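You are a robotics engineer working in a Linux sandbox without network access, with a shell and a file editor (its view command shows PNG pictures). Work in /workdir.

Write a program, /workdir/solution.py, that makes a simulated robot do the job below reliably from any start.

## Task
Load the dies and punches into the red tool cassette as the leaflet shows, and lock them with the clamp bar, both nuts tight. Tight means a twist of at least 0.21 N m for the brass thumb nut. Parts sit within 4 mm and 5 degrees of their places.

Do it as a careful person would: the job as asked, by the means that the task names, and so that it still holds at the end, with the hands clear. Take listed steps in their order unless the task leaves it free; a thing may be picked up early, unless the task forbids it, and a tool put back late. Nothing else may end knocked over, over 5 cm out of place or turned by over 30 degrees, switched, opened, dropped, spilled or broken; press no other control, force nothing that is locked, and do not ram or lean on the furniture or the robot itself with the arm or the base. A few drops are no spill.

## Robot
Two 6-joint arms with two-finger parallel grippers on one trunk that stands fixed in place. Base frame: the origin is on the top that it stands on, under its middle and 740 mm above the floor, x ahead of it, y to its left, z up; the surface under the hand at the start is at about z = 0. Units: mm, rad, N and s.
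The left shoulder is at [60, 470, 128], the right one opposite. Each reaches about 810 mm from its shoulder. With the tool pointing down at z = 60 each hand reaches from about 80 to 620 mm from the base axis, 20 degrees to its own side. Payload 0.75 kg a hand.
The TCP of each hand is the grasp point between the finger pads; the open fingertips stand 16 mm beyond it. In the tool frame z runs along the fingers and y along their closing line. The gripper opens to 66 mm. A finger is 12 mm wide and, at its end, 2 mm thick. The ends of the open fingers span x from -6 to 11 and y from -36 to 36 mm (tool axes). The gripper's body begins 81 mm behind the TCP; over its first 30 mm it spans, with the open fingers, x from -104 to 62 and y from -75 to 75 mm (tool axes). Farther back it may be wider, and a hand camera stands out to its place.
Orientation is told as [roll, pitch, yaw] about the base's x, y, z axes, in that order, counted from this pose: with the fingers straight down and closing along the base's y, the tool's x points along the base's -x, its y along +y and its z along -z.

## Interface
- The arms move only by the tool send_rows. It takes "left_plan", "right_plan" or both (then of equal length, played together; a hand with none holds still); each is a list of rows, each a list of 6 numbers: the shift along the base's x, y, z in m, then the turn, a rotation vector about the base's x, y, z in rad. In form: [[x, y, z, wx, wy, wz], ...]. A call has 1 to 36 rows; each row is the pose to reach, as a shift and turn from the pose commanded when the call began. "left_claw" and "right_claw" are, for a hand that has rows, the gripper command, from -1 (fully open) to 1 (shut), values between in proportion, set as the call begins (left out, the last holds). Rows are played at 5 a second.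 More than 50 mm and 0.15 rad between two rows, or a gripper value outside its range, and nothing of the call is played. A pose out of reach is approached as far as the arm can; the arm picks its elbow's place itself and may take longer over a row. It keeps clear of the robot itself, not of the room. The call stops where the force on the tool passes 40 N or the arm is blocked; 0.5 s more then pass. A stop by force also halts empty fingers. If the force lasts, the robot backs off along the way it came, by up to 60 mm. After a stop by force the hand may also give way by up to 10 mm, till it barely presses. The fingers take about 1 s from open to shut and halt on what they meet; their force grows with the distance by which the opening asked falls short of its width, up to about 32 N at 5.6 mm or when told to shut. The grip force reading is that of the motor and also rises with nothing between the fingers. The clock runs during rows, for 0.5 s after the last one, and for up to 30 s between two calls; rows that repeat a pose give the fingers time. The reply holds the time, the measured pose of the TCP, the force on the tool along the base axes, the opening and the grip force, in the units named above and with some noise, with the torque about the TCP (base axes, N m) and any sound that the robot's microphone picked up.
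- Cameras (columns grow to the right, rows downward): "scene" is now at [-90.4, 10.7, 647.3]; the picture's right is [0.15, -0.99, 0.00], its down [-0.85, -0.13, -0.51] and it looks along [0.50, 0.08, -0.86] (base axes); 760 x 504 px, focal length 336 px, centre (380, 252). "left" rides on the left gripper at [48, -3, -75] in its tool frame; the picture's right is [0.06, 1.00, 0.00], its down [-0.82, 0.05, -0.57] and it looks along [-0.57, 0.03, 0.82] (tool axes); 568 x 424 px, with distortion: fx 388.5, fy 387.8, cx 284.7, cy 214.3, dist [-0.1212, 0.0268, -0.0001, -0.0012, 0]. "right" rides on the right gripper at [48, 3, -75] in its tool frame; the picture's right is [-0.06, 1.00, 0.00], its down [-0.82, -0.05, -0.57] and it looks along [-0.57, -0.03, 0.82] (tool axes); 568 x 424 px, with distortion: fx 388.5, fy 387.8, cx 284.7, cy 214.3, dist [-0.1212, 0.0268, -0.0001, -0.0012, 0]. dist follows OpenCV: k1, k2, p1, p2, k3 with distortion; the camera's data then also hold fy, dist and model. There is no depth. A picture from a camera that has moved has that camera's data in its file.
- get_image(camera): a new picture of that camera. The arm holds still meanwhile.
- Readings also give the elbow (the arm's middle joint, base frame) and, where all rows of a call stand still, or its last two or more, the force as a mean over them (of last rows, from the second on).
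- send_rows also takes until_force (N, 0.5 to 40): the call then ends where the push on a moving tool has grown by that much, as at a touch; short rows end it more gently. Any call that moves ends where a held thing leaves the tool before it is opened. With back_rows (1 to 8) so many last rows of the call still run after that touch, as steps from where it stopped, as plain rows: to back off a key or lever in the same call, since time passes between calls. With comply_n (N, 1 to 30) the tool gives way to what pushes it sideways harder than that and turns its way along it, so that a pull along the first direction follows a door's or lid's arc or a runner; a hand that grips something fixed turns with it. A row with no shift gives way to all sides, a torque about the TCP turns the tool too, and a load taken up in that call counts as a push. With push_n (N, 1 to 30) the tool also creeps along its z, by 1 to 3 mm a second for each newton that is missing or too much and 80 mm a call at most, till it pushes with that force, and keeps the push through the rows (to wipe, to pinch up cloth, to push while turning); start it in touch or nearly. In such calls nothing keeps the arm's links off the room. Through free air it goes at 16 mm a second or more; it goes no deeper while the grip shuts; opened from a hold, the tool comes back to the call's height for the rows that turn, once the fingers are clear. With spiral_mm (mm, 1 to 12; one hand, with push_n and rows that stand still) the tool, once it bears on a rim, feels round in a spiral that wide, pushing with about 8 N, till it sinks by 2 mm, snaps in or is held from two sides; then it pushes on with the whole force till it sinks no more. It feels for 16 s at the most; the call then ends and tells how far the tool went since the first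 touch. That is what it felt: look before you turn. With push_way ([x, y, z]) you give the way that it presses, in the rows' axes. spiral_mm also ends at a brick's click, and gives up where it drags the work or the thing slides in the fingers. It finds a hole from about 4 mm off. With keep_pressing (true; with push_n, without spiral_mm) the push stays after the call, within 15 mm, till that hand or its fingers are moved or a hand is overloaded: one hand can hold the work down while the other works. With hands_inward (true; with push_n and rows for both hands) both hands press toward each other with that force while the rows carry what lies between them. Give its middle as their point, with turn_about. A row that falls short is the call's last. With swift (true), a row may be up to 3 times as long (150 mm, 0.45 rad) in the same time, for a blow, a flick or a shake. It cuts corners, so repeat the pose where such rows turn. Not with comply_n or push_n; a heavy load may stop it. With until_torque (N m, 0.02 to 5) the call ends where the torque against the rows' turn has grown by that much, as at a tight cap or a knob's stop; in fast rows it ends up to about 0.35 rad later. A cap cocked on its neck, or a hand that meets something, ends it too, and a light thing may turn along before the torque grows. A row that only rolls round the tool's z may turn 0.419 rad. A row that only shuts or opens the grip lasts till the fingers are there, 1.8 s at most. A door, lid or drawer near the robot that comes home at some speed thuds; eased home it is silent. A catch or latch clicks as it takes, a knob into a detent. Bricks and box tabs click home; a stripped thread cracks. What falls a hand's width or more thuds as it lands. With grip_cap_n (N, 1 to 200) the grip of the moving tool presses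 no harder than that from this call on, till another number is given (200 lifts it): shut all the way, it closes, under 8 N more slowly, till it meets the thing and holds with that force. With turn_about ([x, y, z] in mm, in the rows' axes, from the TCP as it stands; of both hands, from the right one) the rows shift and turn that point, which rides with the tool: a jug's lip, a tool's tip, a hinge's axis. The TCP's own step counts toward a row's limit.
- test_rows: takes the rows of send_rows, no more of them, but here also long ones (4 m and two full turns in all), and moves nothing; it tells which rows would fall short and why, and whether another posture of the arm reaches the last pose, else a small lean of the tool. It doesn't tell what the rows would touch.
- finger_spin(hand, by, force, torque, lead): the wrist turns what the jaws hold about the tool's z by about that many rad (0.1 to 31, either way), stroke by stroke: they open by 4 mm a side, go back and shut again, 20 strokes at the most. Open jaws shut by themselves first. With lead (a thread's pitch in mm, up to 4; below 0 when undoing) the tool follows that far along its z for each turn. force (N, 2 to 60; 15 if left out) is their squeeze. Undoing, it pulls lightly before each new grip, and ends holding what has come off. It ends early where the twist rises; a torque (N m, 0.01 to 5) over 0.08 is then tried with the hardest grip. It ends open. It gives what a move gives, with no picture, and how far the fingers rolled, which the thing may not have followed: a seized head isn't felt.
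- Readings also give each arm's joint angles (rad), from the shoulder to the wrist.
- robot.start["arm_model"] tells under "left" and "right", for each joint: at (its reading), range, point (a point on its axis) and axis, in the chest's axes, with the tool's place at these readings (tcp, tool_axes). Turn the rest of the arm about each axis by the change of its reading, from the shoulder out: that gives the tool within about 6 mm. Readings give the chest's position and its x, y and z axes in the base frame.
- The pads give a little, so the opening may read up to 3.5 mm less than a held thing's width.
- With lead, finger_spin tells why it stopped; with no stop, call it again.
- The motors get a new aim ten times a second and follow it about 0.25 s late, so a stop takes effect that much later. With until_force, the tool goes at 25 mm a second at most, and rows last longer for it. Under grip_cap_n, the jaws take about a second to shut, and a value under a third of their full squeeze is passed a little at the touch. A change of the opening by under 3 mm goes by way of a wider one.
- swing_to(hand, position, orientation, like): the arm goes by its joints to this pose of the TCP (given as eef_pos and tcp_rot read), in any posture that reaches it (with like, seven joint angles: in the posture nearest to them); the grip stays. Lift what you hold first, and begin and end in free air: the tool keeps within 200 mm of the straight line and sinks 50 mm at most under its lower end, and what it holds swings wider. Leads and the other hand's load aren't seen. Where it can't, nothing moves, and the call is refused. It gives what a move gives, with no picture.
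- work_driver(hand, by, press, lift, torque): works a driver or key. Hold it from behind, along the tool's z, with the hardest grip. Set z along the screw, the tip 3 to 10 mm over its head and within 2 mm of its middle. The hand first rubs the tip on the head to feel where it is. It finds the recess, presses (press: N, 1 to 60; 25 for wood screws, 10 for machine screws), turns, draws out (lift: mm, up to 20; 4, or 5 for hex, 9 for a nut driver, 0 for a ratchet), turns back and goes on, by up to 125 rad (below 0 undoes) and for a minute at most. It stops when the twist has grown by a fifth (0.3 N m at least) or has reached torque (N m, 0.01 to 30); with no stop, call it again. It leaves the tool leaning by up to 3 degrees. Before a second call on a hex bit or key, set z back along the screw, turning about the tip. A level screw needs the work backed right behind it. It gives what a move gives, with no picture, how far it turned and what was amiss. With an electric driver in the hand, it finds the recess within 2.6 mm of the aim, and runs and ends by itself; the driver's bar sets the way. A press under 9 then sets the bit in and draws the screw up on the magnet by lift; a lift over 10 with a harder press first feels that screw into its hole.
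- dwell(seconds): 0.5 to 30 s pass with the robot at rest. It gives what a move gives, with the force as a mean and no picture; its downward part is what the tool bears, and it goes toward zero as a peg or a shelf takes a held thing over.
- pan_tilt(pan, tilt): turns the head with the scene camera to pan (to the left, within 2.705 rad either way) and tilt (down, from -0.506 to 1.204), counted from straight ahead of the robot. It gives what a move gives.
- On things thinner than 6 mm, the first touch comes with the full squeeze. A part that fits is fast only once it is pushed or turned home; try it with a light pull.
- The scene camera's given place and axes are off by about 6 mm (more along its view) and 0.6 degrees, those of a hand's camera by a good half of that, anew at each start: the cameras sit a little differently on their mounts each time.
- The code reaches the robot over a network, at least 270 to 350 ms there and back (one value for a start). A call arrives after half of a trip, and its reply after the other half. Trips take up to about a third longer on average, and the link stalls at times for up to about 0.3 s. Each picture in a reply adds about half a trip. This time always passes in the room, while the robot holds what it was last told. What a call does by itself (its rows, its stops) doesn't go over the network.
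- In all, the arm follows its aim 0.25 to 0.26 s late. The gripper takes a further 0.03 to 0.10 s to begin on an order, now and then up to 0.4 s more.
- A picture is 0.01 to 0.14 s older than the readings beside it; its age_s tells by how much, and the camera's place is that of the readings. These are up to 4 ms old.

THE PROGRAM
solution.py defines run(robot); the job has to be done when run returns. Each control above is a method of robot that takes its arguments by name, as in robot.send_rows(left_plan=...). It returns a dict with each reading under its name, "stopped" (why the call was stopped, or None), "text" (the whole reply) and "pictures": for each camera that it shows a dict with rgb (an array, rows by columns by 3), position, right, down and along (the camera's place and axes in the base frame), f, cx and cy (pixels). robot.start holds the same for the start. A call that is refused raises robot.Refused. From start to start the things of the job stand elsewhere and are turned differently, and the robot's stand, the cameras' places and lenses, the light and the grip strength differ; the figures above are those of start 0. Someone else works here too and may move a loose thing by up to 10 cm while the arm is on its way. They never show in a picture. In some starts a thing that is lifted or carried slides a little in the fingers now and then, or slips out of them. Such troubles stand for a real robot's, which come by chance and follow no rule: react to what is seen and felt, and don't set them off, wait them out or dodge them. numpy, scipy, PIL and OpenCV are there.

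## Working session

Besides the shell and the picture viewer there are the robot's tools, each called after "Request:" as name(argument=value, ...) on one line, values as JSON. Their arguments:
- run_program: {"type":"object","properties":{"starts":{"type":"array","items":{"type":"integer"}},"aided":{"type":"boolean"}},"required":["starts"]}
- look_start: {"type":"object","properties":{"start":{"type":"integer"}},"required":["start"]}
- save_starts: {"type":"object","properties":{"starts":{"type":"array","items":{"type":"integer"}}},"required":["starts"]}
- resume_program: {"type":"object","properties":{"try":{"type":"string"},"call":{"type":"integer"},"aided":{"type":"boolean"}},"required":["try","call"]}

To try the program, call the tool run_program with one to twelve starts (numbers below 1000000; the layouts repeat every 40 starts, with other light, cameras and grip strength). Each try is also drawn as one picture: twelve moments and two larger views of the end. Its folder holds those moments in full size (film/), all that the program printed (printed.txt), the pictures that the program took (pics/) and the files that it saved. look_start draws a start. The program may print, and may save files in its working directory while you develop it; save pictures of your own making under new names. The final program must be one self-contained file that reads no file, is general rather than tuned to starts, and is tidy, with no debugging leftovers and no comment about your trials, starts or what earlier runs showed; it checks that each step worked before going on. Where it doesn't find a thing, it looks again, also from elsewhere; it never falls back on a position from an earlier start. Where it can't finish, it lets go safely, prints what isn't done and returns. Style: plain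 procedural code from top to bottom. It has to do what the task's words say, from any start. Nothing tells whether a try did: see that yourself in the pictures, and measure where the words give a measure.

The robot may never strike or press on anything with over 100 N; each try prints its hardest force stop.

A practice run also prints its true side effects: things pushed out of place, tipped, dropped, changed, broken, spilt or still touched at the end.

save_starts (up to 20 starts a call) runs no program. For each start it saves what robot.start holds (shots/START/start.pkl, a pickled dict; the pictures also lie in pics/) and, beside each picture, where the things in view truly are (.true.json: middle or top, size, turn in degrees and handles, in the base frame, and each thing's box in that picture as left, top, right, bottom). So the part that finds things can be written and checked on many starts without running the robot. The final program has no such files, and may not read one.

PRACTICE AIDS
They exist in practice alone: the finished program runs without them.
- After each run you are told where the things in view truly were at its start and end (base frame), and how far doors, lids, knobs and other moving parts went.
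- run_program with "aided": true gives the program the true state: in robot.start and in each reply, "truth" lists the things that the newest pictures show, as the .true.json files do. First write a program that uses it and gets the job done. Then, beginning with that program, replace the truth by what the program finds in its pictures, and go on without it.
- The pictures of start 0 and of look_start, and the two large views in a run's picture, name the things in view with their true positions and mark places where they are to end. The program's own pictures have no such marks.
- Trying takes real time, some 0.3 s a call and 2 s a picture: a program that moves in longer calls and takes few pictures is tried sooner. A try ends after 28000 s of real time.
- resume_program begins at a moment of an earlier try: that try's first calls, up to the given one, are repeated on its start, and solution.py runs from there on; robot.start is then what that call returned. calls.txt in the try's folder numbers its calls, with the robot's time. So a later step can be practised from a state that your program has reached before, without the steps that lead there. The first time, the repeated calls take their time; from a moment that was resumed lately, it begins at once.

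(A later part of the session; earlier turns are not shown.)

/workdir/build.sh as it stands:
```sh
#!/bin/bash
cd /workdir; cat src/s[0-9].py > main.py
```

```bash
cd /workdir && cat src/s7.py
```

```text
# -------------------------------------------------------------------------------------------- planning

HOVER, MOVE_COST = 55.0, 2.5
PLAYS = (5.0, 2.4)


def holds_on(shape):
    """Where the pads may take a part: a frame between them with y along their line, the width, how far along
    the fingers its origin may lie, and a cost.  The dear ones serve to get a part out of a corner."""
    lengthwise, upright = turn(Z, np.pi / 2), turn(X, np.pi / 2)
    if shape['family'] == 'nut':
        return ([(shift(z=11.2) @ turn(Z, yaw), 29.7, (9, 12), 0) for yaw in np.arange(4) * np.pi / 4]
                + [(shift(z=8.3) @ upright, 16.7, (9,), 5)])
    if shape['family'] == 'bar':
        return ([(shift(x, 0, 85.6), 15.3, (9, 12), abs(x) / 10) for x in (-10, 0, 10)]
                + [(shift(x, 0, 26) @ lengthwise, 9.8, (9,), 4) for x in (-34, 34)])
    holds = [(shift(z=z) @ lengthwise, shape['length'], (9, 14, 19), 0.3 + abs(z - shape['weight_at'][Z]) / 15)
             for z in (20, 31, 42)]
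    holds += [(shift(z=7), 12.9, (12,), 5), (shift(z=18), 35.7, (12,), 4)]
    holds += [(shift(z=z) @ lengthwise, shape['length'], (12,), 5) for z in (7, 52)]
    if shape['family'] == 'die':
        return holds + [(shift(z=36), 26, (9, 13), 0), (shift(z=47), 26, (9, 13), 0.4),
                        (shift(z=29.4) @ upright, 58.8, (7,), 1.5)]
    return holds + [(shift(z=35), 26, (9, 13), 0), (shift(z=63), 13.8, (9, 13), 0.8)]


def grasps_of(shape):
    """Poses of the tool in the part's frame, their widths and their costs."""
    if 'grasps' not in shape:
        finger, found = SHAPES['finger skin'], []
        for pads, width, depths, cost in holds_on(shape):
            skin = np.concatenate([(finger + [0, width / 2 + 1, 0]) * [1, side, 1] for side in (1, -1)])
            for pitch, roll, depth in product(np.radians(np.arange(-180, 180, 7.5)), (0, np.pi), depths):
                T = pads @ pointing(0, pitch) @ turn(Z, roll) @ shift(-2.5, 0, -depth)
                fingers, hand = (distance_to(shape, put(T, points)).min() for points in (skin, SHAPES['hand skin']))
                if fingers > 0.9 and hand > 8:
                    found.append((T, width, cost + 0.15 * abs(depth - 9) + 0.7 * min(abs(pitch), 1)))
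        shape['grasps'] = [np.array(column) for column in zip(*found)]
    return shape['grasps']


def headroom(shape, T, things):
    """How far a part has to be lifted from a pose to be well clear of everything."""
    lifts = np.arange(25, 130, 5.0)
    cramped = part_clearance(shape, shift(z=lifts) @ T, things) < 10
    return lifts[np.argmin(cramped)] if not cramped.all() else 60.0


def lifted(arm, T, lift):
    """Tool poses raised by a lift.  Low down beside the arm's base, they also move away from it a little."""
    x, y = np.moveaxis((T - arm['base'])[..., :2, 3], -1, 0)
    away = np.where(np.hypot(x, y) < 200, 0.4 * (45 - T[..., Z, 3]).clip(0, 25) / np.hypot(x, y), 0)
    return shift(away * x, away * y, lift) @ T


def stations(arm, T, lift):
    """Postures for tool poses at which a part is taken or left: there, on the way in, and with the part lifted."""
    return joints_for(arm['base'], np.array([T, T @ shift(z=-HOVER / 2), T @ shift(z=-HOVER), lifted(arm, T, lift)]))


def reach_costs(arm, T, lift):
    """What it costs to work at these tool poses as far as joints and table are concerned; infinite if it cannot be.
    Postures like those in which the step has failed cost more."""
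    costs = np.full(len(T), np.inf)
    corners = np.array([(62, 0, -70), (-120, 0, -94), (32, 0, -28), (-28, 0, -28), (0, 75, -72), (0, -75, -72)])
    near = norm((T @ [0, 0, -200, 1] - arm['base'][:, 3])) < 600
    rows = np.flatnonzero(near & (T[:, Z, Z] < -0.2) & (put(T, corners)[..., Z].min(1) > 8))
    q = stations(arm, T[rows], lift[rows])
    margin = np.minimum(joint_margin(arm, q[[0, 3]]), joint_margin(dict(arm, held=None), q[[1, 2]])).min(0)
    possible = (margin > -0.04) & (np.abs(q - q[0]).max((0, 2)) < 0.9)
    strain = 4 * (0.25 - margin).clip(0) + 80 * (0.03 - margin).clip(0)
    costs[rows] = np.where(possible, strain + 0.4 * (1 + T[rows, Z, Z]), np.inf)
    for failure in arm['failures']:
        costs[rows] += 1.5 * (np.abs(q - failure).max(-1).min(0) < 0.3)
    return costs


def gap_costs(arm, T, lift, width, things):
    """What it costs to work at these tool poses as far as other things are concerned, for each of the plays."""
    q, costs = stations(arm, T, lift), np.full((len(PLAYS), len(T)), np.inf)
    for i, play in enumerate(PLAYS):
        rows = np.flatnonzero(costs.min(0) > i)
        if len(rows):
            where = arm, q[:, rows].reshape(-1, 6), np.tile(np.minimum(width[rows] + 2 * play, WIDE), len(q))
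            gaps = arm_clearance(*where, things).reshape(len(q), -1).min(0)
            base_gaps = base_clearance(*where).reshape(len(q), -1).min(0)
            squeeze = 0.3 * (5 - gaps).clip(0) + 3 * (1 - gaps).clip(0) + 0.4 * (8 - base_gaps).clip(0)
            costs[i, rows] = np.where(gaps > -arm['overlap'], i + squeeze, np.inf)
    return costs


def free_poses(w, part, toward, count=8):
    """Poses in which a part can rest on the table at a few open spots, and a cost for each."""
    shape, things, spots = part['shape'], things_about(w, part), []
    grid = np.array([(x, y, 30.0) for x in range(60, 560, 20) for y in range(-460, 470, 20)])
    grid = grid[on_table(w, grid, 60)]
    room = clearance(grid[:, None], np.array([60.0]), things, False) + 60
    costs = (norm(grid - centre_of(part)) + norm(grid - toward)) / 600 + (80 - room).clip(0) / 25
    costs[room < 38] = np.inf
    while len(spots) < count and np.isfinite(costs).any():
        spots.append((grid[costs.argmin()], costs.min()))
        costs[norm(grid - spots[-1][0]) < 110] = np.inf
    rests = shape['rests'] + [rest @ turn(Z, np.pi) for rest in shape['rests'] if abs(rest[Z, Z]) < 0.9 and not shape.get('ear')]
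    turns = np.concatenate([turn(Z, np.arange(12) * np.pi / 6) @ rest for rest in rests])
    turns = shift(*(-put(turns, shape['centre'][None])[:, 0, :2]).T, -put(turns, shape['corners'])[..., Z].min(1)) @ turns
    poses = np.concatenate([shift(*spot[:2]) @ turns for spot, _ in spots] + [turns[:0]])
    costs = np.repeat([cost - spots[0][1] for _, cost in spots], len(turns))
    clear = part_clearance(shape, poses, things, False) > 12
    return poses[clear], costs[clear]


def cheapest_chains(costs, fees, tolls, ends):
    """For moves that pass a part from pose to pose: the least cost from the ends to each pose, and to having
    it in each grasp of each arm.  `costs` is indexed by pose, arm and grasp."""
    standing = np.where(ends, 0, np.inf)
    for _ in range(4):
        carried = (costs + (standing + tolls)[:, None, None]).min(0) + fees
        standing = np.minimum(standing, (costs + carried).min((1, 2)))
    return standing, carried


def first_move(w, part, goals, stops, tolls, fees):
    """The first of the cheapest moves that bring a part to one of the goals, by way of stops on the table.
    Clearances are worked out only for the moves that come into question."""
    shape, things = part['shape'], things_about(w, part)
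    grasps, widths, _ = grasps_of(shape)
    poses, tolls = np.r_[part['T'][None], goals, stops], np.r_[np.zeros(1 + len(goals)), tolls]
    index = np.arange(len(poses))
    lifts = np.r_[headroom(shape, part['T'], things), [headroom(shape, goals[0], things)] * len(goals), [30] * len(stops)]
    costs = np.array([[reach_costs(dict(arm, held=part), T @ grasps, np.full(len(grasps), lift)) for arm in w['arms']]
                      for T, lift in zip(poses, lifts)], np.float32)
    open_question = np.isfinite(costs)
    for _ in range(150):
        behind, taken = cheapest_chains(costs, fees, tolls, index == 0)
        ahead, left = cheapest_chains(costs, fees, tolls, (index > 0) & (index <= len(goals)))
        if not np.isfinite(ahead[0]):
            break
        through = costs + tolls[:, None, None] + np.minimum(behind[:, None, None] + left, ahead[:, None, None] + taken)
        through[~open_question] = np.inf
        if through.min() < ahead[0] + 1e-3:
            chosen = np.argsort(through, None)[:min(150, np.isfinite(through).sum())]
            for a, arm in enumerate(w['arms']):
                p, _, g = (i[chosen // len(grasps) % 2 == a] for i in np.unravel_index(chosen, costs.shape))
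                if len(p):
                    costs[p, a, g] += gap_costs(arm, poses[p] @ grasps[g], lifts[p], widths[g], things).min(0)
            open_question.flat[chosen] = False
            continue
        a, g = np.unravel_index((costs[0] + left).argmin(), left.shape)
        p = 1 + (costs[:, a, g] + ahead + tolls)[1:].argmin()
        play = PLAYS[gap_costs(w['arms'][a], poses[0] @ grasps[[g]], lifts[:1], widths[[g]], things).argmin()]
        opening = min(widths[g] + 2 * play, WIDE)
        arm, rest = dict(w['arms'][a], opening=opening, held=None), dict(w, parts=without(w['parts'], part))
        start, end = (stations(arm, poses[i] @ grasps[g], lifts[i]) for i in (0, p))
        if not plan_way(w, arm, home_of(arm), start[2]):
            costs[0, a, g] = np.inf
        elif not plan_way(rest, dict(arm, opening=widths[g], held=dict(part, grip=inv(grasps[g]))), start[3], end[3]):
            costs[p, a, g] = np.inf
        else:
            return dict(cost=ahead[0], arm=w['arms'][a], grasp=grasps[g], width=widths[g], opening=opening,
                        goal=poses[p], last=p <= len(goals))
    return dict(cost=np.inf)


def fees_for(w, part, variety):
    """The cost of a move by each arm with each grasp.  With `variety`, other grasps than the best come up."""
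    costs = grasps_of(part['shape'])[2]
    return MOVE_COST + costs + variety * w['random'].random((2, len(costs)))


def plan_move(w, part, goal, variety):
    """The next move of a part toward a goal, if there is one."""
    goals, fees = goal @ twins(part['shape']), fees_for(w, part, variety)
    move = first_move(w, part, goals, goals[:0], [], fees)
    if move['cost'] > 2 * MOVE_COST + 0.5:
        move = first_move(w, part, goals, *free_poses(w, part, goal[:3, 3]), fees)
    return move if np.isfinite(move['cost']) else None


def plan_making_room(w, part, goal, loose):
    """A loose neighbour that keeps a part from being moved, and the move that takes it away."""
    for other in sorted(loose, key=lambda other: norm(centre_of(other) - centre_of(part)))[:3]:
        if plan_move(dict(w, parts=without(w['parts'], other)), part, goal, 0):
            poses = free_poses(w, other, centre_of(other))[0]
            poses = poses[norm(poses[:, :3, 3] - centre_of(part)) > 170]
            move = first_move(w, other, poses, poses[:0], [], fees_for(w, other, 0)) if len(poses) else {}
            if 'arm' in move:
                return other, move
    return None, None
```

```bash
cd /workdir && cat src/s8.py
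```

```text
# -------------------------------------------------------------------------------------------- handling

NEARBY = np.array([2.5, 2.5, 0.6, 0.01, 0.01, 0.05])
SLID_DOWN, IN_HAND = np.array([0.25, 1.5, 4, 0.015, 0.12, 0.015]), np.array([4, 1.5, 4, 0.015, 0.12, 0.015])
NUDGES = [(0, 0), (0, 0), (0.8, 0), (-0.8, 0), (0, 0.8), (0, -0.8), (1.3, 0.5), (-1.3, -0.5)]
DOWN = np.array([0, 0, -1])


def holds(arm):
    return -5 < arm['opening'] - arm['held']['width'] < 3


def pick(w, part, move):
    """Looks at the part from close by, takes it and lifts it."""
    arm, name = move['arm'], part['kind']
    take_over(w, arm)
    grip(arm, move['opening'])
    travel(w, arm, joints_for(arm['base'], part['T'] @ move['grasp'] @ shift(z=-HOVER)))
    seen = fit(part, [hand_view(w, arm)], screens(w, part), NEARBY, CLOSE_UP)
    forget(w, part)
    if not convincing(seen):
        raise Setback('the %s is not where it was' % name)
    goal, lift = seen['T'] @ move['grasp'], headroom(seen['shape'], seen['T'], things_about(w))
    if not feel_along(arm, goal @ shift(z=[-39, -26, -13, 0]), goal[:3, Z]):
        raise Setback('the fingers meet something on the way to the ' + name)
    settle(arm, goal, 1.2)
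    grip(arm, 0)
    along_pads = change(np.eye(4), inv(tool(arm)) @ goal) * [1, 0, 1, 0, 1, 0]
    arm['held'] = dict(seen, grip=twist(along_pads) @ inv(move['grasp']), width=move['width'])
    if not holds(arm):
        raise Setback('the fingers do not hold the ' + name)
    glide(arm, lifted(arm, tool(arm), lift), 5, learn=False)


def look_in_hand(w, arm):
    """Finds out how the held part sits between the fingers now: it may have slid down or swung on the pads."""
    view, held, T = hand_view(w, arm), arm['held'], tool(arm)
    if not holds(arm):
        raise Setback('the %s has slipped out' % held['kind'])
    level = np.cross(T[:3, Y], DOWN) / norm(np.cross(T[:3, Y], DOWN))
    pads = frame(np.c_[level, T[:3, Y], np.cross(level, T[:3, Y])], put(T, np.array([2.5, 0, 9])))

    def best_fit(spread, *slides):
        guesses = [pads @ shift(x, 0, z) @ turn(Y, a) @ inv(pads) @ T @ held['grip'] for x, z, a in product(*slides)]
        return max((fit(dict(held, T=guess), [view], screens(w), spread, CLOSE_UP, pads) for guess in guesses), key=score_of)

    best = best_fit(SLID_DOWN if held['kind'] == 'clamp bar' else IN_HAND, [0], [0, 5], [-0.12, 0, 0.12])
    for slides in (([-5, 0, 5], [-4, 2, 8], [-0.15, 0, 0.15]), ([-10, -4, 4, 10], [0, 7, 14, 21], np.arange(-2, 3) / 4)):
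        loose = best_fit(IN_HAND, *slides)
        best = loose if clearly_better(loose, best) else best
        if convincing(best):
            held['grip'] = inv(T) @ best['T']
            return True
    return False


def lower(arm, entry, goal, height):
    """Lowers the held part from a height over the entry pose, slides it to the goal and seats it there."""
    hold = inv(arm['held']['grip'])
    heights = np.linspace(height, 2.5, int(height / 9) + 2)[1:]
    if not feel_along(arm, shift(z=heights) @ entry @ hold, DOWN):
        return False
    push = (goal - entry)[:3, 3]
    if push.any():
        push = push / norm(push)
        glide(arm, shift(*2.5 * (push - DOWN)) @ goal @ hold, 2, learn=False)
    for depth in (1.5, 3.5):
        glide(arm, shift(*push + depth * DOWN) @ goal @ hold, 2, learn=False)
        if miss(arm, goal @ hold)[Z] < 2:
            return True
    return False


def lose_hold(w, arm):
    held, arm['held'] = arm['held'], None
    w['lost'].insert(0, dict(held, T=tool(arm) @ held['grip']))


def let_go(w, arm):
    """Lets the part bear its own weight, opens and draws back."""
    width = arm['held']['width']
    lose_hold(w, arm)
    follow(arm, posture(arm)[None], learn=False)
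    grip(arm, width + 8)
    glide(arm, tool(arm) @ shift(z=-HOVER), 7)


def set_down(w, arm, entry, goal, exact):
    """Carries the held part over the entry pose and puts it down at the goal; then looks where it stands."""
    held = arm['held']
    top = height = headroom(held['shape'], entry, things_about(w))
    travel(w, arm, joints_for(arm['base'], shift(z=height) @ entry @ inv(held['grip'])))
    for nudge in NUDGES if exact else NUDGES[:2]:
        height = min(top, miss(arm, entry @ inv(held['grip']))[Z] + 14)
        if miss(arm, entry @ inv(held['grip']))[Z] < top - 6:
            glide(arm, shift(z=height) @ entry @ inv(held['grip']), 4)
        if not look_in_hand(w, arm) and exact:
            raise Setback('the %s is not to be made out in the hand' % held['kind'])
        if lower(arm, entry @ shift(*nudge), goal @ shift(*nudge), height):
            break
    else:
        if exact:
            raise Setback('the %s does not go in' % held['kind'])
    let_go(w, arm)
    view, others = hand_view(w, arm), screens(w)
    part = fit(new_thing(held['kind'], goal), [view], others, NEARBY * [1, 1, 0.5, 0.5, 0.5, 0.5], CLOSE_UP)
    part = or_askew(part, [view], others, CLOSE_UP)
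    if convincing(part):
        remember(w, part)


def put_aside(w, arm):
    """Puts the held part down on an open spot of the table."""
    held = arm['held']
    part = dict(held, T=tool(arm) @ held['grip'])
    poses, costs = free_poses(w, part, part['T'][:3, 3])
    T, lift = poses @ inv(held['grip']), np.full(len(poses), 30.0)
    costs = costs + reach_costs(arm, T, lift) + MOVE_COST * (poses[:, Z, Z] < 0.9)
    for i in np.argsort(costs)[:min(60, np.isfinite(costs).sum())]:
        if (np.isfinite(gap_costs(arm, T[[i]], lift[[i]], np.array([held['width']]), things_about(w)).min())
                and plan_way(w, arm, posture(arm), stations(arm, T[i], 30)[3])):
            return set_down(w, arm, poses[i], poses[i], False)
    feel_along(arm, shift(z=-np.arange(8, 400, 8.0)) @ tool(arm), DOWN)
    let_go(w, arm)


def back_off(arm):
    """Gets a low hand up: back along the fingers if it is empty, else straight up, else up and in or out."""
    T = tool(arm)
    inward = (arm['base'] - T)[:3, 3] * [1, 1, 0] / norm((arm['base'] - T)[:2, 3])
    rise = (170 if arm['held'] else 140) - T[Z, 3]
    goals = [] if arm['held'] else [T @ shift(z=-min(rise, HOVER))]
    for share, lean in product((1, 0.5, 0.25), (0, 0.3, -0.4)):
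        goals.append(shift(*rise * share * (inward * lean - DOWN)) @ T)
    for goal in goals if rise > 5 else []:
        path = np.r_[[posture(arm)], line(arm, T, goal, 8)]
        gaps = base_clearance(arm, path, arm['opening'])
        if passable(arm, path) and gaps.min() > min(gaps[0], 4) - 1:
            return glide(arm, goal, 8, learn=False)


def recover(w):
    """After a setback: gets the hand into free air and empty."""
    arm = w['at work']
    arm['failures'].append(posture(arm))
    swing(arm, posture(arm))
    if arm['held']:
        grip(arm, 0)
        if not holds(arm):
            lose_hold(w, arm)
    if not arm['held']:
        grip(arm, min(max(arm['opening'] + 6, 20), WIDE))
    back_off(arm)
    if arm['held']:
        put_aside(w, arm)


# ------------------------------------------------------------------------------------------------ nuts

SPIN, SNUG_READING, TIGHT_READING = 2.6, 0.27, 0.37


def over_stud(arm, stud, height, spin=None):
    """Postures with the fingers straight down along a stud, closing across the cassette unless a spin is given."""
    q = joints_for(arm['base'], stud @ shift(z=height) @ pointing(np.pi / 2, 0))
    q[..., 5] = (q[..., 5] + np.pi / 2) % np.pi - np.pi / 2 if spin is None else spin
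    return q


def take_nut(arm, stud, height, spin):
    """From above the stud, takes the nut so that the hand pushes it to no side."""
    swing(arm, over_stud(arm, stud, 100, spin))
    follow(arm, over_stud(arm, stud, np.array([90, 82, 76, 73]), spin))
    if not feel_along(arm, tool_at(arm, over_stud(arm, stud, np.array([height]), spin)), DOWN):
        raise Setback('the fingers meet something on the way to the nut')
    settle(arm, tool_at(arm, over_stud(arm, stud, height, spin)))
    grip(arm, 0)
    if not 25 < arm['opening'] < 33:
        raise Setback('the fingers do not hold the nut')
    arm['way'] = np.eye(6)[5]
    follow(arm, posture(arm)[None], learn=False)


def leave_nut(arm, stud):
    grip(arm, 39)
    follow(arm, over_stud(arm, stud, np.array([72, 80, 90, 100]), posture(arm)[5]), learn=False)


def run_down(arm, stud, left, gently):
    """Turns the nut by one long stroke from a shallow grip; returns how far the wrist got."""
    take_nut(arm, stud, max(NUT_SEAT + left + 20, 66), -SPIN)
    angles = np.linspace(0, 2 * SPIN, 37 if gently else 17)[1:]
    with suppress(Setback):
        send(arm, arm['sent'] + np.outer(angles, np.eye(6)[5]), **({'until_torque': 0.25} if gently else {}))
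    turned = posture(arm)[5] + SPIN
    leave_nut(arm, stud)
    return turned


def tighten(arm, stud, height):
    """Turns the nut in short steps from a deep grip; returns the greatest twist that the wrist felt."""
    take_nut(arm, stud, height, over_stud(arm, stud, height)[5] - 0.25)
    twists = [0]
    while len(twists) < 5 and max(twists) < TIGHT_READING:
        send(arm, arm['sent'] + np.outer([0.06, 0.12, 0.12], np.eye(6)[5]))
        twists.append(abs(arm['twist']))
    leave_nut(arm, stud)
    return max(twists)


def screw_down(w, nut, stud):
    """Runs a nut down its stud stroke by stroke, till it is seen on its seat and was felt to be tight twice."""
    def ease(arm):
        margin = joint_margin(arm, over_stud(arm, stud, np.array([57, 100]))).min()
        return min(margin, 0.3) - norm(arm['base'][:3, 3] - stud[:3, 3]) / 5000

    arm = max(w['arms'], key=ease)
    take_over(w, arm)
    grip(arm, 39)
    travel(w, arm, over_stud(arm, stud, 100))
    twists, turned = [0], 0
    for stroke in range(18):
        seen = fit(nut, [hand_view(w, arm)], screens(w, nut), np.array([0.5, 0.5, 2.4, 0.003, 0.003, 0.005]), CLOSE_UP)
        if not convincing(seen) or norm((seen['T'] - stud)[:2, 3]) > 3:
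            forget(w, nut)
            raise Setback('the nut is not on its stud')
        nut.update(seen)
        left, stopped = nut['T'][Z, 3] - NUT_SEAT, False
        if sum(twist >= TIGHT_READING for twist in twists) >= 2 and left < 1.2:
            return
        if twists[-1] < SNUG_READING:
            angle = run_down(arm, stud, left, left < 2 or turned > 30)
            turned, stopped = turned + angle, angle < 2 * SPIN - 0.3 and left < 3
        if twists[-1] >= SNUG_READING or stopped or left < 0.8 or turned > 38:
            twists.append(tighten(arm, stud, 58 + stroke % 3))
    raise Setback('the nut does not come tight')
```

```bash
cd /workdir && cat src/s9.py; cat devrun.py
```

```text
# --------------------------------------------------------------------------------------------- the job

def place(kind, x, y, z, heading=1):
    """A place in the cassette's frame; parts in a slot are pushed home along their heading, where an ear points too."""
    return dict(kind=kind, T=shift(x, y, z) @ turn(Z, heading * np.pi / 2), tight=False, tries=0)


def leaflet():
    far = [('ear punch', 50, 1), ('ear punch', -50, -1), ('orange punch', 12.5, 1), ('blue punch', -17.5, 1)]
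    near = [('green die', 50), ('red die', 20), ('blue die', -15), ('yellow die', -55)]
    return ([place(kind, SLOT_X, y, SEAT, heading) for kind, y, heading in far]
            + [place(kind, -SLOT_X, y, SEAT) for kind, y in near] + [place('clamp bar', 0, 0, BAR_SEAT)]
            + [place('nut', 0, y, NUT_ON_STUD) for y in (STUD_Y, -STUD_Y)])


def occupant(w, place):
    """The part that sits in a place as it should."""
    is_nut = place['kind'] == 'nut'
    lowest, highest = (NUT_SEAT - NUT_ON_STUD - 2, 2) if is_nut else (-2.5, 3)
    for part in w['parts']:
        if part['kind'] == place['kind']:
            offs = inv(w['cassette']['T'] @ place['T']) @ part['T'] @ twins(part['shape'])
            off = offs[offs[:, X, X].argmax()]
            aligned = off[Z, Z] > np.cos(0.06) and (is_nut or off[X, X] > np.cos(0.06))
            if aligned and norm(off[:2, 3]) < 3.3 and lowest < off[Z, 3] < highest:
                return part
    return None


def way_in(w, place):
    """The pose over which a part comes down and the pose at which it ends: in a slot, flush with what is ahead."""
    T = w['cassette']['T'] @ place['T']
    if SHAPES[place['kind']]['family'] not in ('die', 'punch'):
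        return T, T
    middle, half = put(inv(T), w['cassette']['T'][:3, 3])[X], SHAPES[place['kind']]['length'] / 2
    ahead, behind = middle + SLOT_END - half, middle - SLOT_END + half
    for part in filter(None, (occupant(w, other) for other in w['places'] if other is not place)):
        x, y, _ = put(inv(T), part['T'][:3, 3])
        if abs(y) < 5 and x > 0:
            ahead = min(ahead, x - part['shape']['length'] / 2 - half)
        elif abs(y) < 5:
            behind = max(behind, x + part['shape']['length'] / 2 + half)
    if ahead - behind < 8:
        return [T @ shift(x=(ahead + behind) / 2)] * 2
    return T @ shift(x=ahead - 4), T @ shift(x=ahead)


def fill(w, place):
    """Makes the next move toward filling a place."""
    settled = [occupant(w, other) for other in w['places']]
    loose = [part for part in w['parts'] if not any(part is other for other in settled)]
    suitable = [part for part in loose if part['kind'] == place['kind']]
    if not suitable:
        raise Setback('no %s is to be found' % place['kind'])
    side = w['cassette']['T'][:3, Y] * place['T'][Y, 3]
    suitable.sort(key=lambda part: (not on_cassette(w, part), -centre_of(part) @ side))
    entry, goal = way_in(w, place)
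    park_both(w)
    for part in suitable:
        move = plan_move(w, part, goal, min(0.5 * place['tries'], 3))
        if move:
            pick(w, part, move)
            over = entry @ inv(goal) @ move['goal'] if move['last'] else move['goal']
            return set_down(w, move['arm'], over, move['goal'], move['last'])
    for part in suitable:
        other, move = plan_making_room(w, part, goal, without(loose, part))
        if move:
            pick(w, other, move)
            return set_down(w, move['arm'], move['goal'], move['goal'], False)
    forget(w, suitable[0])
    raise Setback('there is no way to bring the %s to its place' % place['kind'])


def undone(w):
    if not w['ready']:
        return w['places']
    return [place for place in w['places'] if not occupant(w, place) or place['kind'] == 'nut' and not place['tight']]


def next_place(w):
    """The first step that is left, unless it has failed too often or a nut has locked it in."""
    locked = any(place['kind'] == 'nut' and occupant(w, place) for place in w['places'])
    for place in undone(w)[:1]:
        if place['tries'] < 10 and (place['kind'] == 'nut' or not locked):
            return place
    return None


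def work(w, doubtful):
    """Takes the leaflet's steps in order, each time starting from what is seen.  The cassette is inspected
    when in doubt, before the bar goes on and at the end."""
    while True:
        look_over(w, next_place(w) and next_place(w)['kind'])
        place = next_place(w)
        if doubtful or not w['inspected'] and (place is None or place['kind'] == 'clamp bar'):
            inspect(w)
            doubtful, w['inspected'] = False, True
            continue
        if place is None:
            return
        w['inspected'] = False
        for arm in w['arms']:
            arm.update(overlap=min(1.5 + place['tries'] / 2, 5), failures=arm['failures'] if place['tries'] else [])
        try:
            if occupant(w, place):
                screw_down(w, occupant(w, place), w['cassette']['T'] @ shift(*place['T'][:2, 3]))
                place['tight'] = True
            else:
                place['tight'] = False
                fill(w, place)
        finally:
            place['tries'] += 1


def get_ready(w):
    """Parks the arms, finds cassette, racks and room, and calibrates arms and cameras."""
    for arm in w['arms']:
        w['at work'] = arm
        if w['plates']:
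            park(w, arm)
        else:
            with suppress(Setback):
                y = 0.7 * tool(arm)[Y, 3] + 0.3 * HOME[Y] * arm['side']
                glide(arm, shift(HOME[X], y, HOME[Z]) @ pointing(0, 0), 40, learn=False)
            swing(arm, home_of(arm))
    for pan, tilt in ((0, 1.05), (0.3, 0.95), (-0.3, 0.95)):
        w['robot'].pan_tilt(pan=pan, tilt=tilt)
        scene = scene_view(w)
        cassettes = find_plates(scene, 'cassette')
        if cassettes:
            break
    else:
        raise Setback('the cassette is not to be seen')
    w.update(cassette=cassettes[0], plates=cassettes[:1] + find_plates(scene, 'rack')[:2])
    find_room(w, scene)
    calibrate(w, scene)
    find_room(w, scene)
    w['ready'] = True


def new_world(robot):
    return {'robot': robot, 'arms': [new_arm(robot, 'left', 1), new_arm(robot, 'right', -1)], 'at work': None,
            'ready': False, 'scene error': np.eye(4), 'room': [], 'plates': [], 'parts': [], 'lost': [], 'given up': [],
            'unknown': [new_thing('unseen', np.eye(4))], 'places': leaflet(), 'inspected': False,
            'random': np.random.default_rng(0)}


def carry_out(w):
    """Works till all is done or nothing more can be done, and takes up the work again after each setback."""
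    for setbacks in range(30):
        try:
            if setbacks:
                recover(w)
            if not w['ready']:
                get_ready(w)
            return work(w, setbacks > 0)
        except Exception as trouble:
            print('Setback:', trouble)


def leave(w):
    """Puts down what a hand may still hold and parks the arms."""
    for attempt in range(3):
        with suppress(Exception):
            if attempt or w['at work']['held']:
                recover(w)
            return park_both(w)


def report(w):
    for place in undone(w):
        print('Not done:', place['kind'])
    if not undone(w):
        print('All parts are in the cassette and both nuts are tight.')


def run(robot):
    build_shapes()
    w = new_world(robot)
    carry_out(w)
    leave(w)
    report(w)
"""dev wrapper: logs, snapshots, resume"""
import sys,os,time,pickle,traceback,resource
import numpy as np
import main,rec
from main import *
from dv import desc
def snapshot(w):
    if 'table' not in w: return None
    d=rec.pack_world(w); d.update({k:w[k] for k in ('places','given up','inspected')}); d['at']=w['at work'] and w['at work']['name']; return d
def restore(d,robot):
    w=rec.unpack_world(d,robot); w.update({k:d[k] for k in ('places','given up','inspected')}); w['random']=np.random.default_rng(0)
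    w['at work']=next((a for a in w['arms'] if a['name']==d['at']),None); return w
def hook(R,out,snaps=None,views=None):
    def log(*a): print('%4d %5.0f'%(R.n,R.clock),*a,file=out,flush=True)
    def wrap(name,fn):
        keep=getattr(main,name); setattr(main,name,lambda *a,**k:fn(keep,*a,**k))
    def snap(tag,w):
        if snaps: pickle.dump((R.n,tag,snapshot(w)),snaps); snaps.flush()
    def truth(): return [(t['name'][:12],t['centre'],t['yaw'],t.get('tilt')) for t in (R.truth or [])]
    def inspect_(f,w):
        snap('inspect',w); f(w); log('inspect'); [log('   ',desc(dict(p,T=inv(w['cassette']['T'])@p['T'])),'at',(inv(w['cassette']['T'])@p['T'])[:3,3]) for p in w['parts'] if on_cassette(w,p)]
    def ready_(f,w):
        f(w); log('READY cassette',w['cassette']['T'][:2,3],'yaw %.2f'%np.degrees(np.arctan2(*w['cassette']['T'][[1,0],0])),'plates',len(w['plates']),'room',[t['kind'] for t in w['room']][3:])
    def tighten_(f,*a):
        r=f(*a); log('  tighten %.2f'%r); return r
    def look_over_(f,w,needed=None):
        snap('look_over',w); n=[p['kind'] for p in w['parts']]; f(w,needed); log('look_over: had',len(n),'now',len(w['parts']),'unknown',[centre_of(t)[:2] for t in w['unknown']]); snap('looked',w)
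    def still(f,w,p,s):
        r=f(w,p,s)
        if not r: log('  gone?',desc(p))
        return r
    def recognise_(f,w,spot,vs):
        if views: pickle.dump((R.n,'recognise',snapshot(w),[rec.pack_view(v) for v in vs],spot),views); views.flush()
        t=time.process_time(); r=f(w,spot,vs); log('  spot',spot[:2],len(vs),r and desc(r),'cpu %.0f'%(time.process_time()-t)); return r
    def hand_view_(f,w,arm):
        v=f(w,arm); who=sys._getframe(2).f_code.co_name
        if views and who in ('pick','look_in_hand','set_down','screw_down','look_at'): pickle.dump((R.n,who,snapshot(w),[rec.pack_view(v)],arm['name']),views); views.flush()
        return v
    def plan_(f,w,part,goal,var):
        t=time.process_time(); m=f(w,part,goal,var)
        log('PLAN',desc(part)[:62],m and '%s cost %.1f theta %.0f width %.1f open %.1f last %s -> %s'%(m['arm']['name'],m['cost'],np.degrees(np.arccos(-m['grasp'][2,2])),m['width'],m['opening'],m['last'],desc(new_thing(part['kind'],m['goal']))[13:]),'cpu %.0f'%(time.process_time()-t)); return m
    def fit_(f,thing,*a,**k):
        r=f(thing,*a,**k); who=sys._getframe(2).f_code.co_name
        if who in ('pick','set_down','screw_down'): log('  fit',who,desc(r),'moved',change(thing['T'],r['T'])*[1,1,1,57.3,57.3,57.3])
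        return r
    def askew_(f,thing,*a):
        r=f(thing,*a)
        if r is not thing: log('  askew',desc(r))
        return r
    def inhand_(f,w,arm):
        g=arm['held']['grip']; t=time.process_time(); r=f(w,arm); P=shift(z=9); log('  in hand',r,'open',arm['opening'],'slid',change(P,arm['held']['grip']@inv(g)@P)*[1,1,1,57.3,57.3,57.3],'cpu %.0f'%(time.process_time()-t)); return r
    def feel_(f,arm,aims,way):
        ms=[]; keep=main.glide
        def g(a,aim,*r,**k): keep(a,aim,*r,**k); ms.append('%.1f,%.1f,%.1f'%tuple(miss(a,aim)))
        main.glide=g
        try: r=f(arm,aims,way)
        finally: main.glide=keep
        log('  feel',r,' '.join(ms[-7:])); return r
    def lower_(f,arm,entry,goal,h):
        r=f(arm,entry,goal,h); log('  lower from %.0f'%h,r,'miss',miss(arm,goal@inv(arm['held']['grip'])),'rot',change(goal,tool(arm)@arm['held']['grip'])[3:]*57.3); return r
    def leave_(f,arm,stud):
        log('  nut: z %.1f spin %.2f lag %.0f twist %.2f open %.1f'%(tool(arm)[2,3],posture(arm)[5],1000*(arm['sent']-arm['read'])[5],arm['twist'],arm['opening']),[t for t in truth() if 'brass' in t[0] and t[1][2]>30]); f(arm,stud)
    def recover_(f,w): snap('recover',w); log('RECOVER',w['at work']['name'],w['at work']['held'] and w['at work']['held']['kind'],tool(w['at work'])[:3,3]); f(w)
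    def send_(f,arm,c,**k):
        try: return f(arm,c,**k)
        except Setback as e: log('  STOP',e,sys._getframe(2).f_code.co_name,sys._getframe(3).f_code.co_name,tool(arm)[:3,3]); raise
    for n,fn in dict(look_over=look_over_,still_there=still,recognise=recognise_,hand_view=hand_view_,plan_move=plan_,fit=fit_,or_askew=askew_,look_in_hand=inhand_,feel_along=feel_,lower=lower_,leave_nut=leave_,recover=recover_,inspect=inspect_,get_ready=ready_,tighten=tighten_,send=send_).items(): wrap(n,fn)
    said=[]
    def print_(*a):
        log('PRINT',*a); said.append(a)
        if sum(s[0]==a[0] for s in said)<=(3 if a[0]=='Setback:' else 1): print(R.n,*[str(x)[:60] for x in a])
        e=sys.exc_info()[1]
        if e is not None and not isinstance(e,Setback):
            log(traceback.format_exc())
            if not isinstance(e,R.Refused): raise KeyboardInterrupt('bug')
    main.print=print_
    return log
def dropper(R,log,p):
    keep=main.follow; r=np.random.default_rng(int(abs(R.start['left_eef_pos'][0])*100)); done=[]
    def follow_(arm,path,learn=True):
        who=sys._getframe(1).f_code.co_name,sys._getframe(2).f_code.co_name
        if arm['held'] and who==('travel','set_down') and done.count(arm['held']['kind'])<STOCK.count(arm['held']['kind']) and r.random()<p:
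            done.append(arm['held']['kind']); k=r.integers(len(path))+1; keep(arm,path[:k],learn); grip(arm,arm['opening']+5); R.dwell(seconds=1.0)
            log('TESTDROP',arm['held']['kind'],tool(arm)[:3,3]); raise Setback('test drop')
        return keep(arm,path,learn)
    main.follow=follow_
def run(robot,resume=None,limit=1600,drops=0):
    R=rec.Rec(robot,limit); log=hook(R,open('trace.txt','w'),open('snaps.pk','wb'),open('views.pk','wb')); t0=time.time()
    if drops: dropper(R,log,drops)
    try:
        if not resume: main.run(R)
        else:
            folder,call=resume; build_shapes(); R.n=call
            n,tag,d=[s for s in rec.load('/workdir/runs/%s/snaps.pk'%folder) if s[0]==call][0]; w=restore(d,R)
            if tag=='recover': main.recover(w)
            main.carry_out(w); main.leave(w); main.report(w)
    except BaseException: log(traceback.format_exc()); print(traceback.format_exc(limit=-2))
    print('calls %d clock %.0f cpu %.0f real %.0f MB %.0f'%(R.n,R.clock,time.process_time(),time.time()-t0,resource.getrusage(0).ru_maxrss/1e3))
```

```bash
cd /workdir && ./build.sh && cp main.py solution.py && python -c "import solution" && cat st.py rec.py ed.py dv.py && ls runs | tail -14
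```

```text
"""dev: short status of runs: python st.py 031"""
import sys,glob,re
for f in sorted(glob.glob('runs/%s_*/trace.txt'%sys.argv[1])):
    L=open(f).read().split('\n'); print(f.split('/')[1],'|'.join(re.sub(r' +\d+ +PRINT (Setback: )?',' ',l).strip()[:70] for l in L if 'PRINT' in l)[:600])
"""dev: recording wrapper"""
import pickle,time,copy,numpy as np,cv2
def slim(o):
    if isinstance(o,dict):
        o=dict(o)
        if o.get('pictures'): o['pictures']={k:{a:(b if a!='rgb' else cv2.imencode('.png',b)[1]) for a,b in p.items()} for k,p in o['pictures'].items()}
    return o
def fat(o):
    o=dict(o)
    if o.get('pictures'): o['pictures']={k:{a:(b if a!='rgb' else cv2.imdecode(b,1)) for a,b in p.items()} for k,p in o['pictures'].items()}
    return o
class Rec:
    def __init__(s,robot,limit=1e9):
        s.limit=limit; s.robot=robot; s.start=robot.start; s.Refused=robot.Refused; s.f=open('log.pk','wb'); s.n=0; s.truth=robot.start.get('truth'); s.clock=0
        s.dump(('start',{},slim(robot.start)))
    def dump(s,x): pickle.dump(x,s.f); s.f.flush()
    def __getattr__(s,name):
        def call(**k):
            s.n+=1
            if s.n>s.limit: raise KeyboardInterrupt('dev call limit')
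            try: o=getattr(s.robot,name)(**k)
            except s.Refused as e: s.dump((name,k,{'refused':str(e)})); raise
            s.dump((name,k,slim(o))); s.truth=o.get('truth',s.truth); s.clock=o.get('clock',s.clock)
            return o
        return call
def load(f):
    out=[]
    with open(f,'rb') as h:
        while True:
            try: out.append(pickle.load(h))
            except Exception: return out
class Replay:
    class Refused(Exception): pass
    class End(BaseException): pass
    def __init__(s,L): s.L=L; s.n=0; s.start=fat(L[0][2]); s.truth=s.start.get('truth'); s.clock=0
    def __getattr__(s,name):
        def call(**k):
            s.n+=1
            if s.n>=len(s.L): raise s.End('end of log')
            n,kk,o=s.L[s.n]
            if n!=name: raise s.End('call %d is %s, not %s'%(s.n,n,name))
            if 'refused' in o: raise s.Refused(o['refused'])
            s.truth=o.get('truth',s.truth); s.clock=o.get('clock',s.clock)
            return fat(o)
        return call
def pack_thing(t):
    d={k:v for k,v in t.items() if k!='shape'}
    if t.get('kind') in (None,'wall','block'): d['solids']=t['shape']['solids']
    return d
def pack_view(v):
    d={k:v[k] for k in ('f','c','T')}; d['image']=cv2.imencode('.png',v['image'])[1]; d['valid']=np.packbits(v['valid']); d['covers']=[pack_thing(t) for t in v['covers']]; return d
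def unpack_thing(d):
    import main
    return dict(d,shape=main.hull_shape(d['solids']) if 'solids' in d else main.SHAPES[d['kind']])
def unpack_view(d):
    im=cv2.imdecode(d['image'],1)
    return dict(d,image=im,valid=np.unpackbits(d['valid'])[:im.shape[0]*im.shape[1]].reshape(im.shape[:2])>0,covers=[unpack_thing(t) for t in d['covers']])
def pack_world(w):
    d={k:[pack_thing(t) for t in w[k]] for k in ('room','plates','parts','unknown','lost')}; d.update({k:pack_thing(w[k]) for k in ('table',)}); d['scene error']=w['scene error']
    d['arms']=[{k:(v if k!='held' or v is None else pack_thing(v)) for k,v in a.items() if k!='robot'} for a in w['arms']]; return d
def unpack_world(d,robot=None):
    if 'plates' not in d: d=dict(d,plates=[d['cassette']]+d['racks'],lost=[])
    w={k:[unpack_thing(t) for t in d[k]] for k in ('room','plates','parts','unknown','lost')}; w.update(table=unpack_thing(d['table']),cassette=w['plates'][0],ready=True,inspected=False); w['given up']=[]; w['scene error']=d['scene error']
    w['arms']=[dict({'failures':[],'overlap':1.5}|a,robot=robot,held=a['held'] and unpack_thing(a['held'])) for a in d['arms']]; w['robot']=robot; w['at work']=None; return w
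def sub(f,a,b,n=1):
    s=open(f).read(); assert s.count(a)>=1,(f,a); open(f,'w').write(s.replace(a,b) if n==0 else s.replace(a,b,n))
def between(f,a,b,new):
    s=open(f).read(); i=s.index(a); j=s.index(b,i) if b else len(s); open(f,'w').write(s[:i]+new+s[j:])
"""dev helpers: drawing, truth"""
from main import *
import main,pickle,time
from PIL import Image
from crop import sheet
np.set_printoptions(precision=2,suppress=True,linewidth=180)
def draw(view,things,others=None,s=1,covers=True,box=None,col=(0,255,0)):
    im=(255*(view['image']/255.)**.6).astype(np.uint8)
    if covers and view['covers']:
        m=silhouette(view,view['covers']).astype(np.uint8); im[(m-cv2.erode(m,np.ones((3,3))))>0]=(255,0,255)
    im=cv2.resize(im,None,fx=s,fy=s,interpolation=cv2.INTER_CUBIC)
    for t in things:
        if 'points' not in t['shape']: continue
        w=in_sight(view,t['shape'],inv(view['T'])@t['T'],[o for o in (others or things) if o is not t and 'see_through' not in o['shape']]); k=(w>0)&(t['shape']['clue']<0)
        uv=(project(view,put(t['T'],t['shape']['points'][k]))+.5)*s-.5; im[pixels(im,uv)]=col
    I=Image.fromarray(im)
    return I.crop([int(v*s) for v in box]) if box is not None else I
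def around(view,p,r=60):
    u=project(view,np.array(p,float)); k=r*view['f']/norm(view['T'][:3,3]-p); return (u[0]-k,u[1]-k,u[0]+k,u[1]+k),k
def patch(view,things,p,r=60,size=260):
    b,k=around(view,p,r); s=max(1,int(round(size/2/k))); return draw(view,things,s=min(s,5),box=b).resize((size,size))
KIND={'green-banded die':'green die','red-banded die':'red die','blue-banded die':'blue die','yellow-banded die':'yellow die','ear punch':'ear punch','orange-banded punch':'orange punch','blue-banded punch':'blue punch','clamp bar':'clamp bar','brass thumb nut':'nut'}
def desc(t):
    T=t['T']; return '%-12s c=%s tilt %5.1f yaw %6.1f'%(t['kind'],centre_of(t).round(1),np.degrees(np.arccos(np.clip(T[2,2],-1,1))),np.degrees(np.arctan2(T[1,0],T[0,0])))+(' score %.0f seen %.0f sh %s'%(t['score'],np.ravel(t['seen'])[0],t['shares']) if 'score' in t else '')
def old_views(f,hand,cal=None):
    L=pickle.load(open(f,'rb')); out=[]
    for i,(n,k,o) in enumerate(L):
        if 'clock' in o: last=o
        if n=='get_image' and k['camera']==hand: out.append((last,o))
    return out
def cal0(a):
    import dev2
    c=dev2.CAL[a['name']]; a['offsets']=np.radians(c[0])*([-1,1,1,-1,1,-1] if a['side']>0 else 1); a['base']=twist(np.array(c[1]))@a['base']; a['mount']=a['mount']@twist(np.array(c[2]))
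def outline(im,view,things,col=(255,255,0),s=1):
    im=np.array(im)
    for t in things:
        m=silhouette(view,[t]).astype(np.uint8); m=cv2.resize(m,im.shape[1::-1],interpolation=cv2.INTER_NEAREST); im[(m-cv2.erode(m,np.ones((3,3))))>0]=col
    return Image.fromarray(im)
032_start138
032_start144
033_start141
033_start142
033_start143
033_start145
033_start147
033_start148
033_start149
033_start151
033_start152
033_start155
033_start157
033_start158
```

Request:
run_program(starts=[160,161,162,163])

```text
start 160: the program ran to its end; ended at 1694 s after 707 calls; force stops 0; side effects: none; picture: runs/034_start160/film.png
truly, at the start (base frame, mm): green-banded die middle [211.0, 476.0, 17.0], turned 12.0 degrees; red-banded die middle [323.0, 212.0, 10.0], turned -63.0 degrees; blue-banded die middle [345.0, 485.0, 17.0], turned -14.0 degrees; yellow-banded die middle [145.0, 205.0, 30.0], turned 171.0 degrees; ear punch middle [469.0, -227.0, 40.0], turned -63.0 degrees; orange-banded punch middle [452.0, -343.0, 40.0], turned -121.0 degrees; blue-banded punch middle [127.0, -145.0, 40.0], turned 12.0 degrees; ear punch middle [423.0, -149.0, 40.0], turned -160.0 degrees; clamp bar middle [409.0, 67.0, 47.0], turned -80.0 degrees; brass thumb nut middle [452.0, 264.0, 9.0], turned 44.0 degrees; brass thumb nut middle [333.0, -139.0, 9.0], turned -40.0 degrees; leaflet middle [598.0, 96.0, 133.0], turned -93.0 degrees
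truly, at the end (base frame, mm): green-banded die middle [258.0, 81.0, 40.0], turned -90.0 degrees; red-banded die middle [258.0, 51.0, 40.0], turned 90.0 degrees; blue-banded die middle [258.0, 16.0, 40.0], turned 90.0 degrees; yellow-banded die middle [258.0, -25.0, 40.0], turned 90.0 degrees; ear punch middle [322.0, -27.0, 50.0], turned -90.0 degrees; orange-banded punch middle [322.0, 43.0, 50.0], turned 90.0 degrees; blue-banded punch middle [322.0, 13.0, 50.0], turned -90.0 degrees; ear punch middle [322.0, 87.0, 50.0], turned 90.0 degrees; clamp bar middle [291.0, 30.0, 79.0], turned -90.0 degrees; brass thumb nut middle [290.0, 148.0, 49.0], turned 116.0 degrees; brass thumb nut middle [290.0, -88.0, 49.0], turned 27.0 degrees; ring binder middle [620.0, 560.0, 159.0], turned -88.0 degrees
All parts are in the cassette and both nuts are tight.

start 161: the program ran to its end; ended at 1425 s after 608 calls; force stops 0; side effects: none; picture: runs/034_start161/film.png
truly, at the start (base frame, mm): green-banded die middle [393.0, 112.0, 30.0], turned -109.0 degrees; red-banded die middle [301.0, 349.0, 30.0], turned -32.0 degrees; blue-banded die middle [194.0, 354.0, 30.0], turned 65.0 degrees; yellow-banded die middle [413.0, 210.0, 30.0], turned 37.0 degrees; ear punch middle [94.0, -296.0, 40.0], turned 4.0 degrees; orange-banded punch middle [310.0, -503.0, 40.0], turned 116.0 degrees; blue-banded punch middle [437.0, -328.0, 40.0], turned 150.0 degrees; ear punch middle [165.0, -335.0, 40.0], turned -76.0 degrees; clamp bar middle [402.0, -123.0, 47.0], turned -88.0 degrees; brass thumb nut middle [168.0, -45.0, 9.0], turned 134.0 degrees; brass thumb nut middle [123.0, -177.0, 9.0], turned -170.0 degrees; leaflet middle [617.0,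 63.0, 133.0], turned -104.0 degrees; pen pot middle [690.0, -570.0, 49.0], turned -90.0 degrees
truly, at the end (base frame, mm): green-banded die middle [258.0, -19.0, 40.0], turned -90.0 degrees; red-banded die middle [258.0, -49.0, 40.0], turned 90.0 degrees; blue-banded die middle [258.0, -84.0, 40.0], turned -90.0 degrees; yellow-banded die middle [258.0, -126.0, 40.0], turned -90.0 degrees; ear punch middle [322.0, -13.0, 50.0], turned 90.0 degrees; orange-banded punch middle [322.0, -57.0, 50.0], turned 90.0 degrees; blue-banded punch middle [322.0, -88.0, 50.0], turned 90.0 degrees; ear punch middle [322.0, -127.0, 50.0], turned -90.0 degrees; clamp bar middle [290.0, -71.0, 79.0], turned -90.0 degrees; brass thumb nut middle [290.0, 48.0, 49.0], turned -155.0 degrees; brass thumb nut middle [290.0, -188.0, 49.0], turned -173.0 degrees; ring binder middle [620.0, 460.0, 159.0], turned -88.0 degrees
All parts are in the cassette and both nuts are tight.

start 162: the program ran to its end; ended at 1603 s after 696 calls; force stops 0; side effects: none; picture: runs/034_start162/film.png
truly, at the start (base frame, mm): green-banded die middle [113.0, 132.0, 30.0], turned 152.0 degrees; red-banded die middle [76.0, 305.0, 30.0], turned 10.0 degrees; blue-banded die middle [490.0, 332.0, 30.0], turned 103.0 degrees; yellow-banded die middle [477.0, 412.0, 30.0], turned 131.0 degrees; ear punch middle [289.0, -139.0, 40.0], turned 123.0 degrees; orange-banded punch middle [442.0, -372.0, 40.0], turned 120.0 degrees; blue-banded punch middle [514.0, -281.0, 40.0], turned 175.0 degrees; ear punch middle [148.0, -302.0, 14.0], turned 166.0 degrees; clamp bar middle [428.0, 32.0, 47.0], turned 105.0 degrees; brass thumb nut middle [109.0, 231.0, 9.0], turned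 148.0 degrees; brass thumb nut middle [398.0, -176.0, 9.0], turned -46.0 degrees; leaflet middle [613.0, -24.0, 133.0], turned -88.0 degrees
truly, at the end (base frame, mm): green-banded die middle [258.0, 81.0, 40.0], turned 90.0 degrees; red-banded die middle [258.0, 51.0, 40.0], turned -90.0 degrees; blue-banded die middle [258.0, 16.0, 40.0], turned -90.0 degrees; yellow-banded die middle [258.0, -25.0, 40.0], turned -90.0 degrees; ear punch middle [322.0, 87.0, 50.0], turned 90.0 degrees; orange-banded punch middle [322.0, 43.0, 50.0], turned 90.0 degrees; blue-banded punch middle [322.0, 13.0, 50.0], turned -90.0 degrees; ear punch middle [322.0, -27.0, 50.0], turned -90.0 degrees; clamp bar middle [291.0, 29.0, 79.0], turned 90.0 degrees; brass thumb nut middle [290.0, 148.0, 49.0], turned -126.0 degrees; brass thumb nut middle [290.0, -88.0, 49.0], turned 10.0 degrees; ring binder middle [620.0, 560.0, 159.0], turned -88.0 degrees
Setback: the green die is not where it was
All parts are in the cassette and both nuts are tight.

start 163: the program ran to its end; ended at 1567 s after 665 calls; force stops 0; side effects: none; picture: runs/034_start163/film.png
truly, at the start (base frame, mm): green-banded die middle [508.0, 247.0, 30.0], turned -86.0 degrees; red-banded die middle [324.0, 417.0, 30.0], turned -44.0 degrees; blue-banded die middle [97.0, 302.0, 30.0], turned -55.0 degrees; yellow-banded die middle [27.0, 129.0, 30.0], turned -162.0 degrees; ear punch middle [332.0, -200.0, 40.0], turned 102.0 degrees; orange-banded punch middle [125.0, -236.0, 40.0], turned 73.0 degrees; blue-banded punch middle [455.0, -284.0, 14.0], turned -113.0 degrees; ear punch middle [239.0, -480.0, 40.0], turned -82.0 degrees; clamp bar middle [435.0, 27.0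, 47.0], turned -85.0 degrees; brass thumb nut middle [169.0, -99.0, 9.0], turned -61.0 degrees; brass thumb nut middle [411.0, -371.0, 9.0], turned -73.0 degrees; leaflet middle [626.0, -108.0, 133.0], turned -100.0 degrees
truly, at the end (base frame, mm): green-banded die middle [258.0, 31.0, 40.0], turned 90.0 degrees; red-banded die middle [258.0, 1.0, 40.0], turned 90.0 degrees; blue-banded die middle [258.0, -35.0, 40.0], turned 90.0 degrees; yellow-banded die middle [258.0, -76.0, 40.0], turned -90.0 degrees; ear punch middle [322.0, 37.0, 50.0], turned 90.0 degrees; orange-banded punch middle [322.0, -6.0, 50.0], turned -90.0 degrees; blue-banded punch middle [322.0, -37.0, 50.0], turned -90.0 degrees; ear punch middle [322.0, -77.0, 50.0], turned -90.0 degrees; clamp bar middle [290.0, -21.0, 79.0], turned -90.0 degrees; brass thumb nut middle [290.0, 98.0, 49.0], turned 8.0 degrees; brass thumb nut middle [290.0, -138.0, 49.0], turned 11.0 degrees; ring binder middle [620.0, 510.0, 159.0], turned -88.0 degrees
All parts are in the cassette and both nuts are tight.
```

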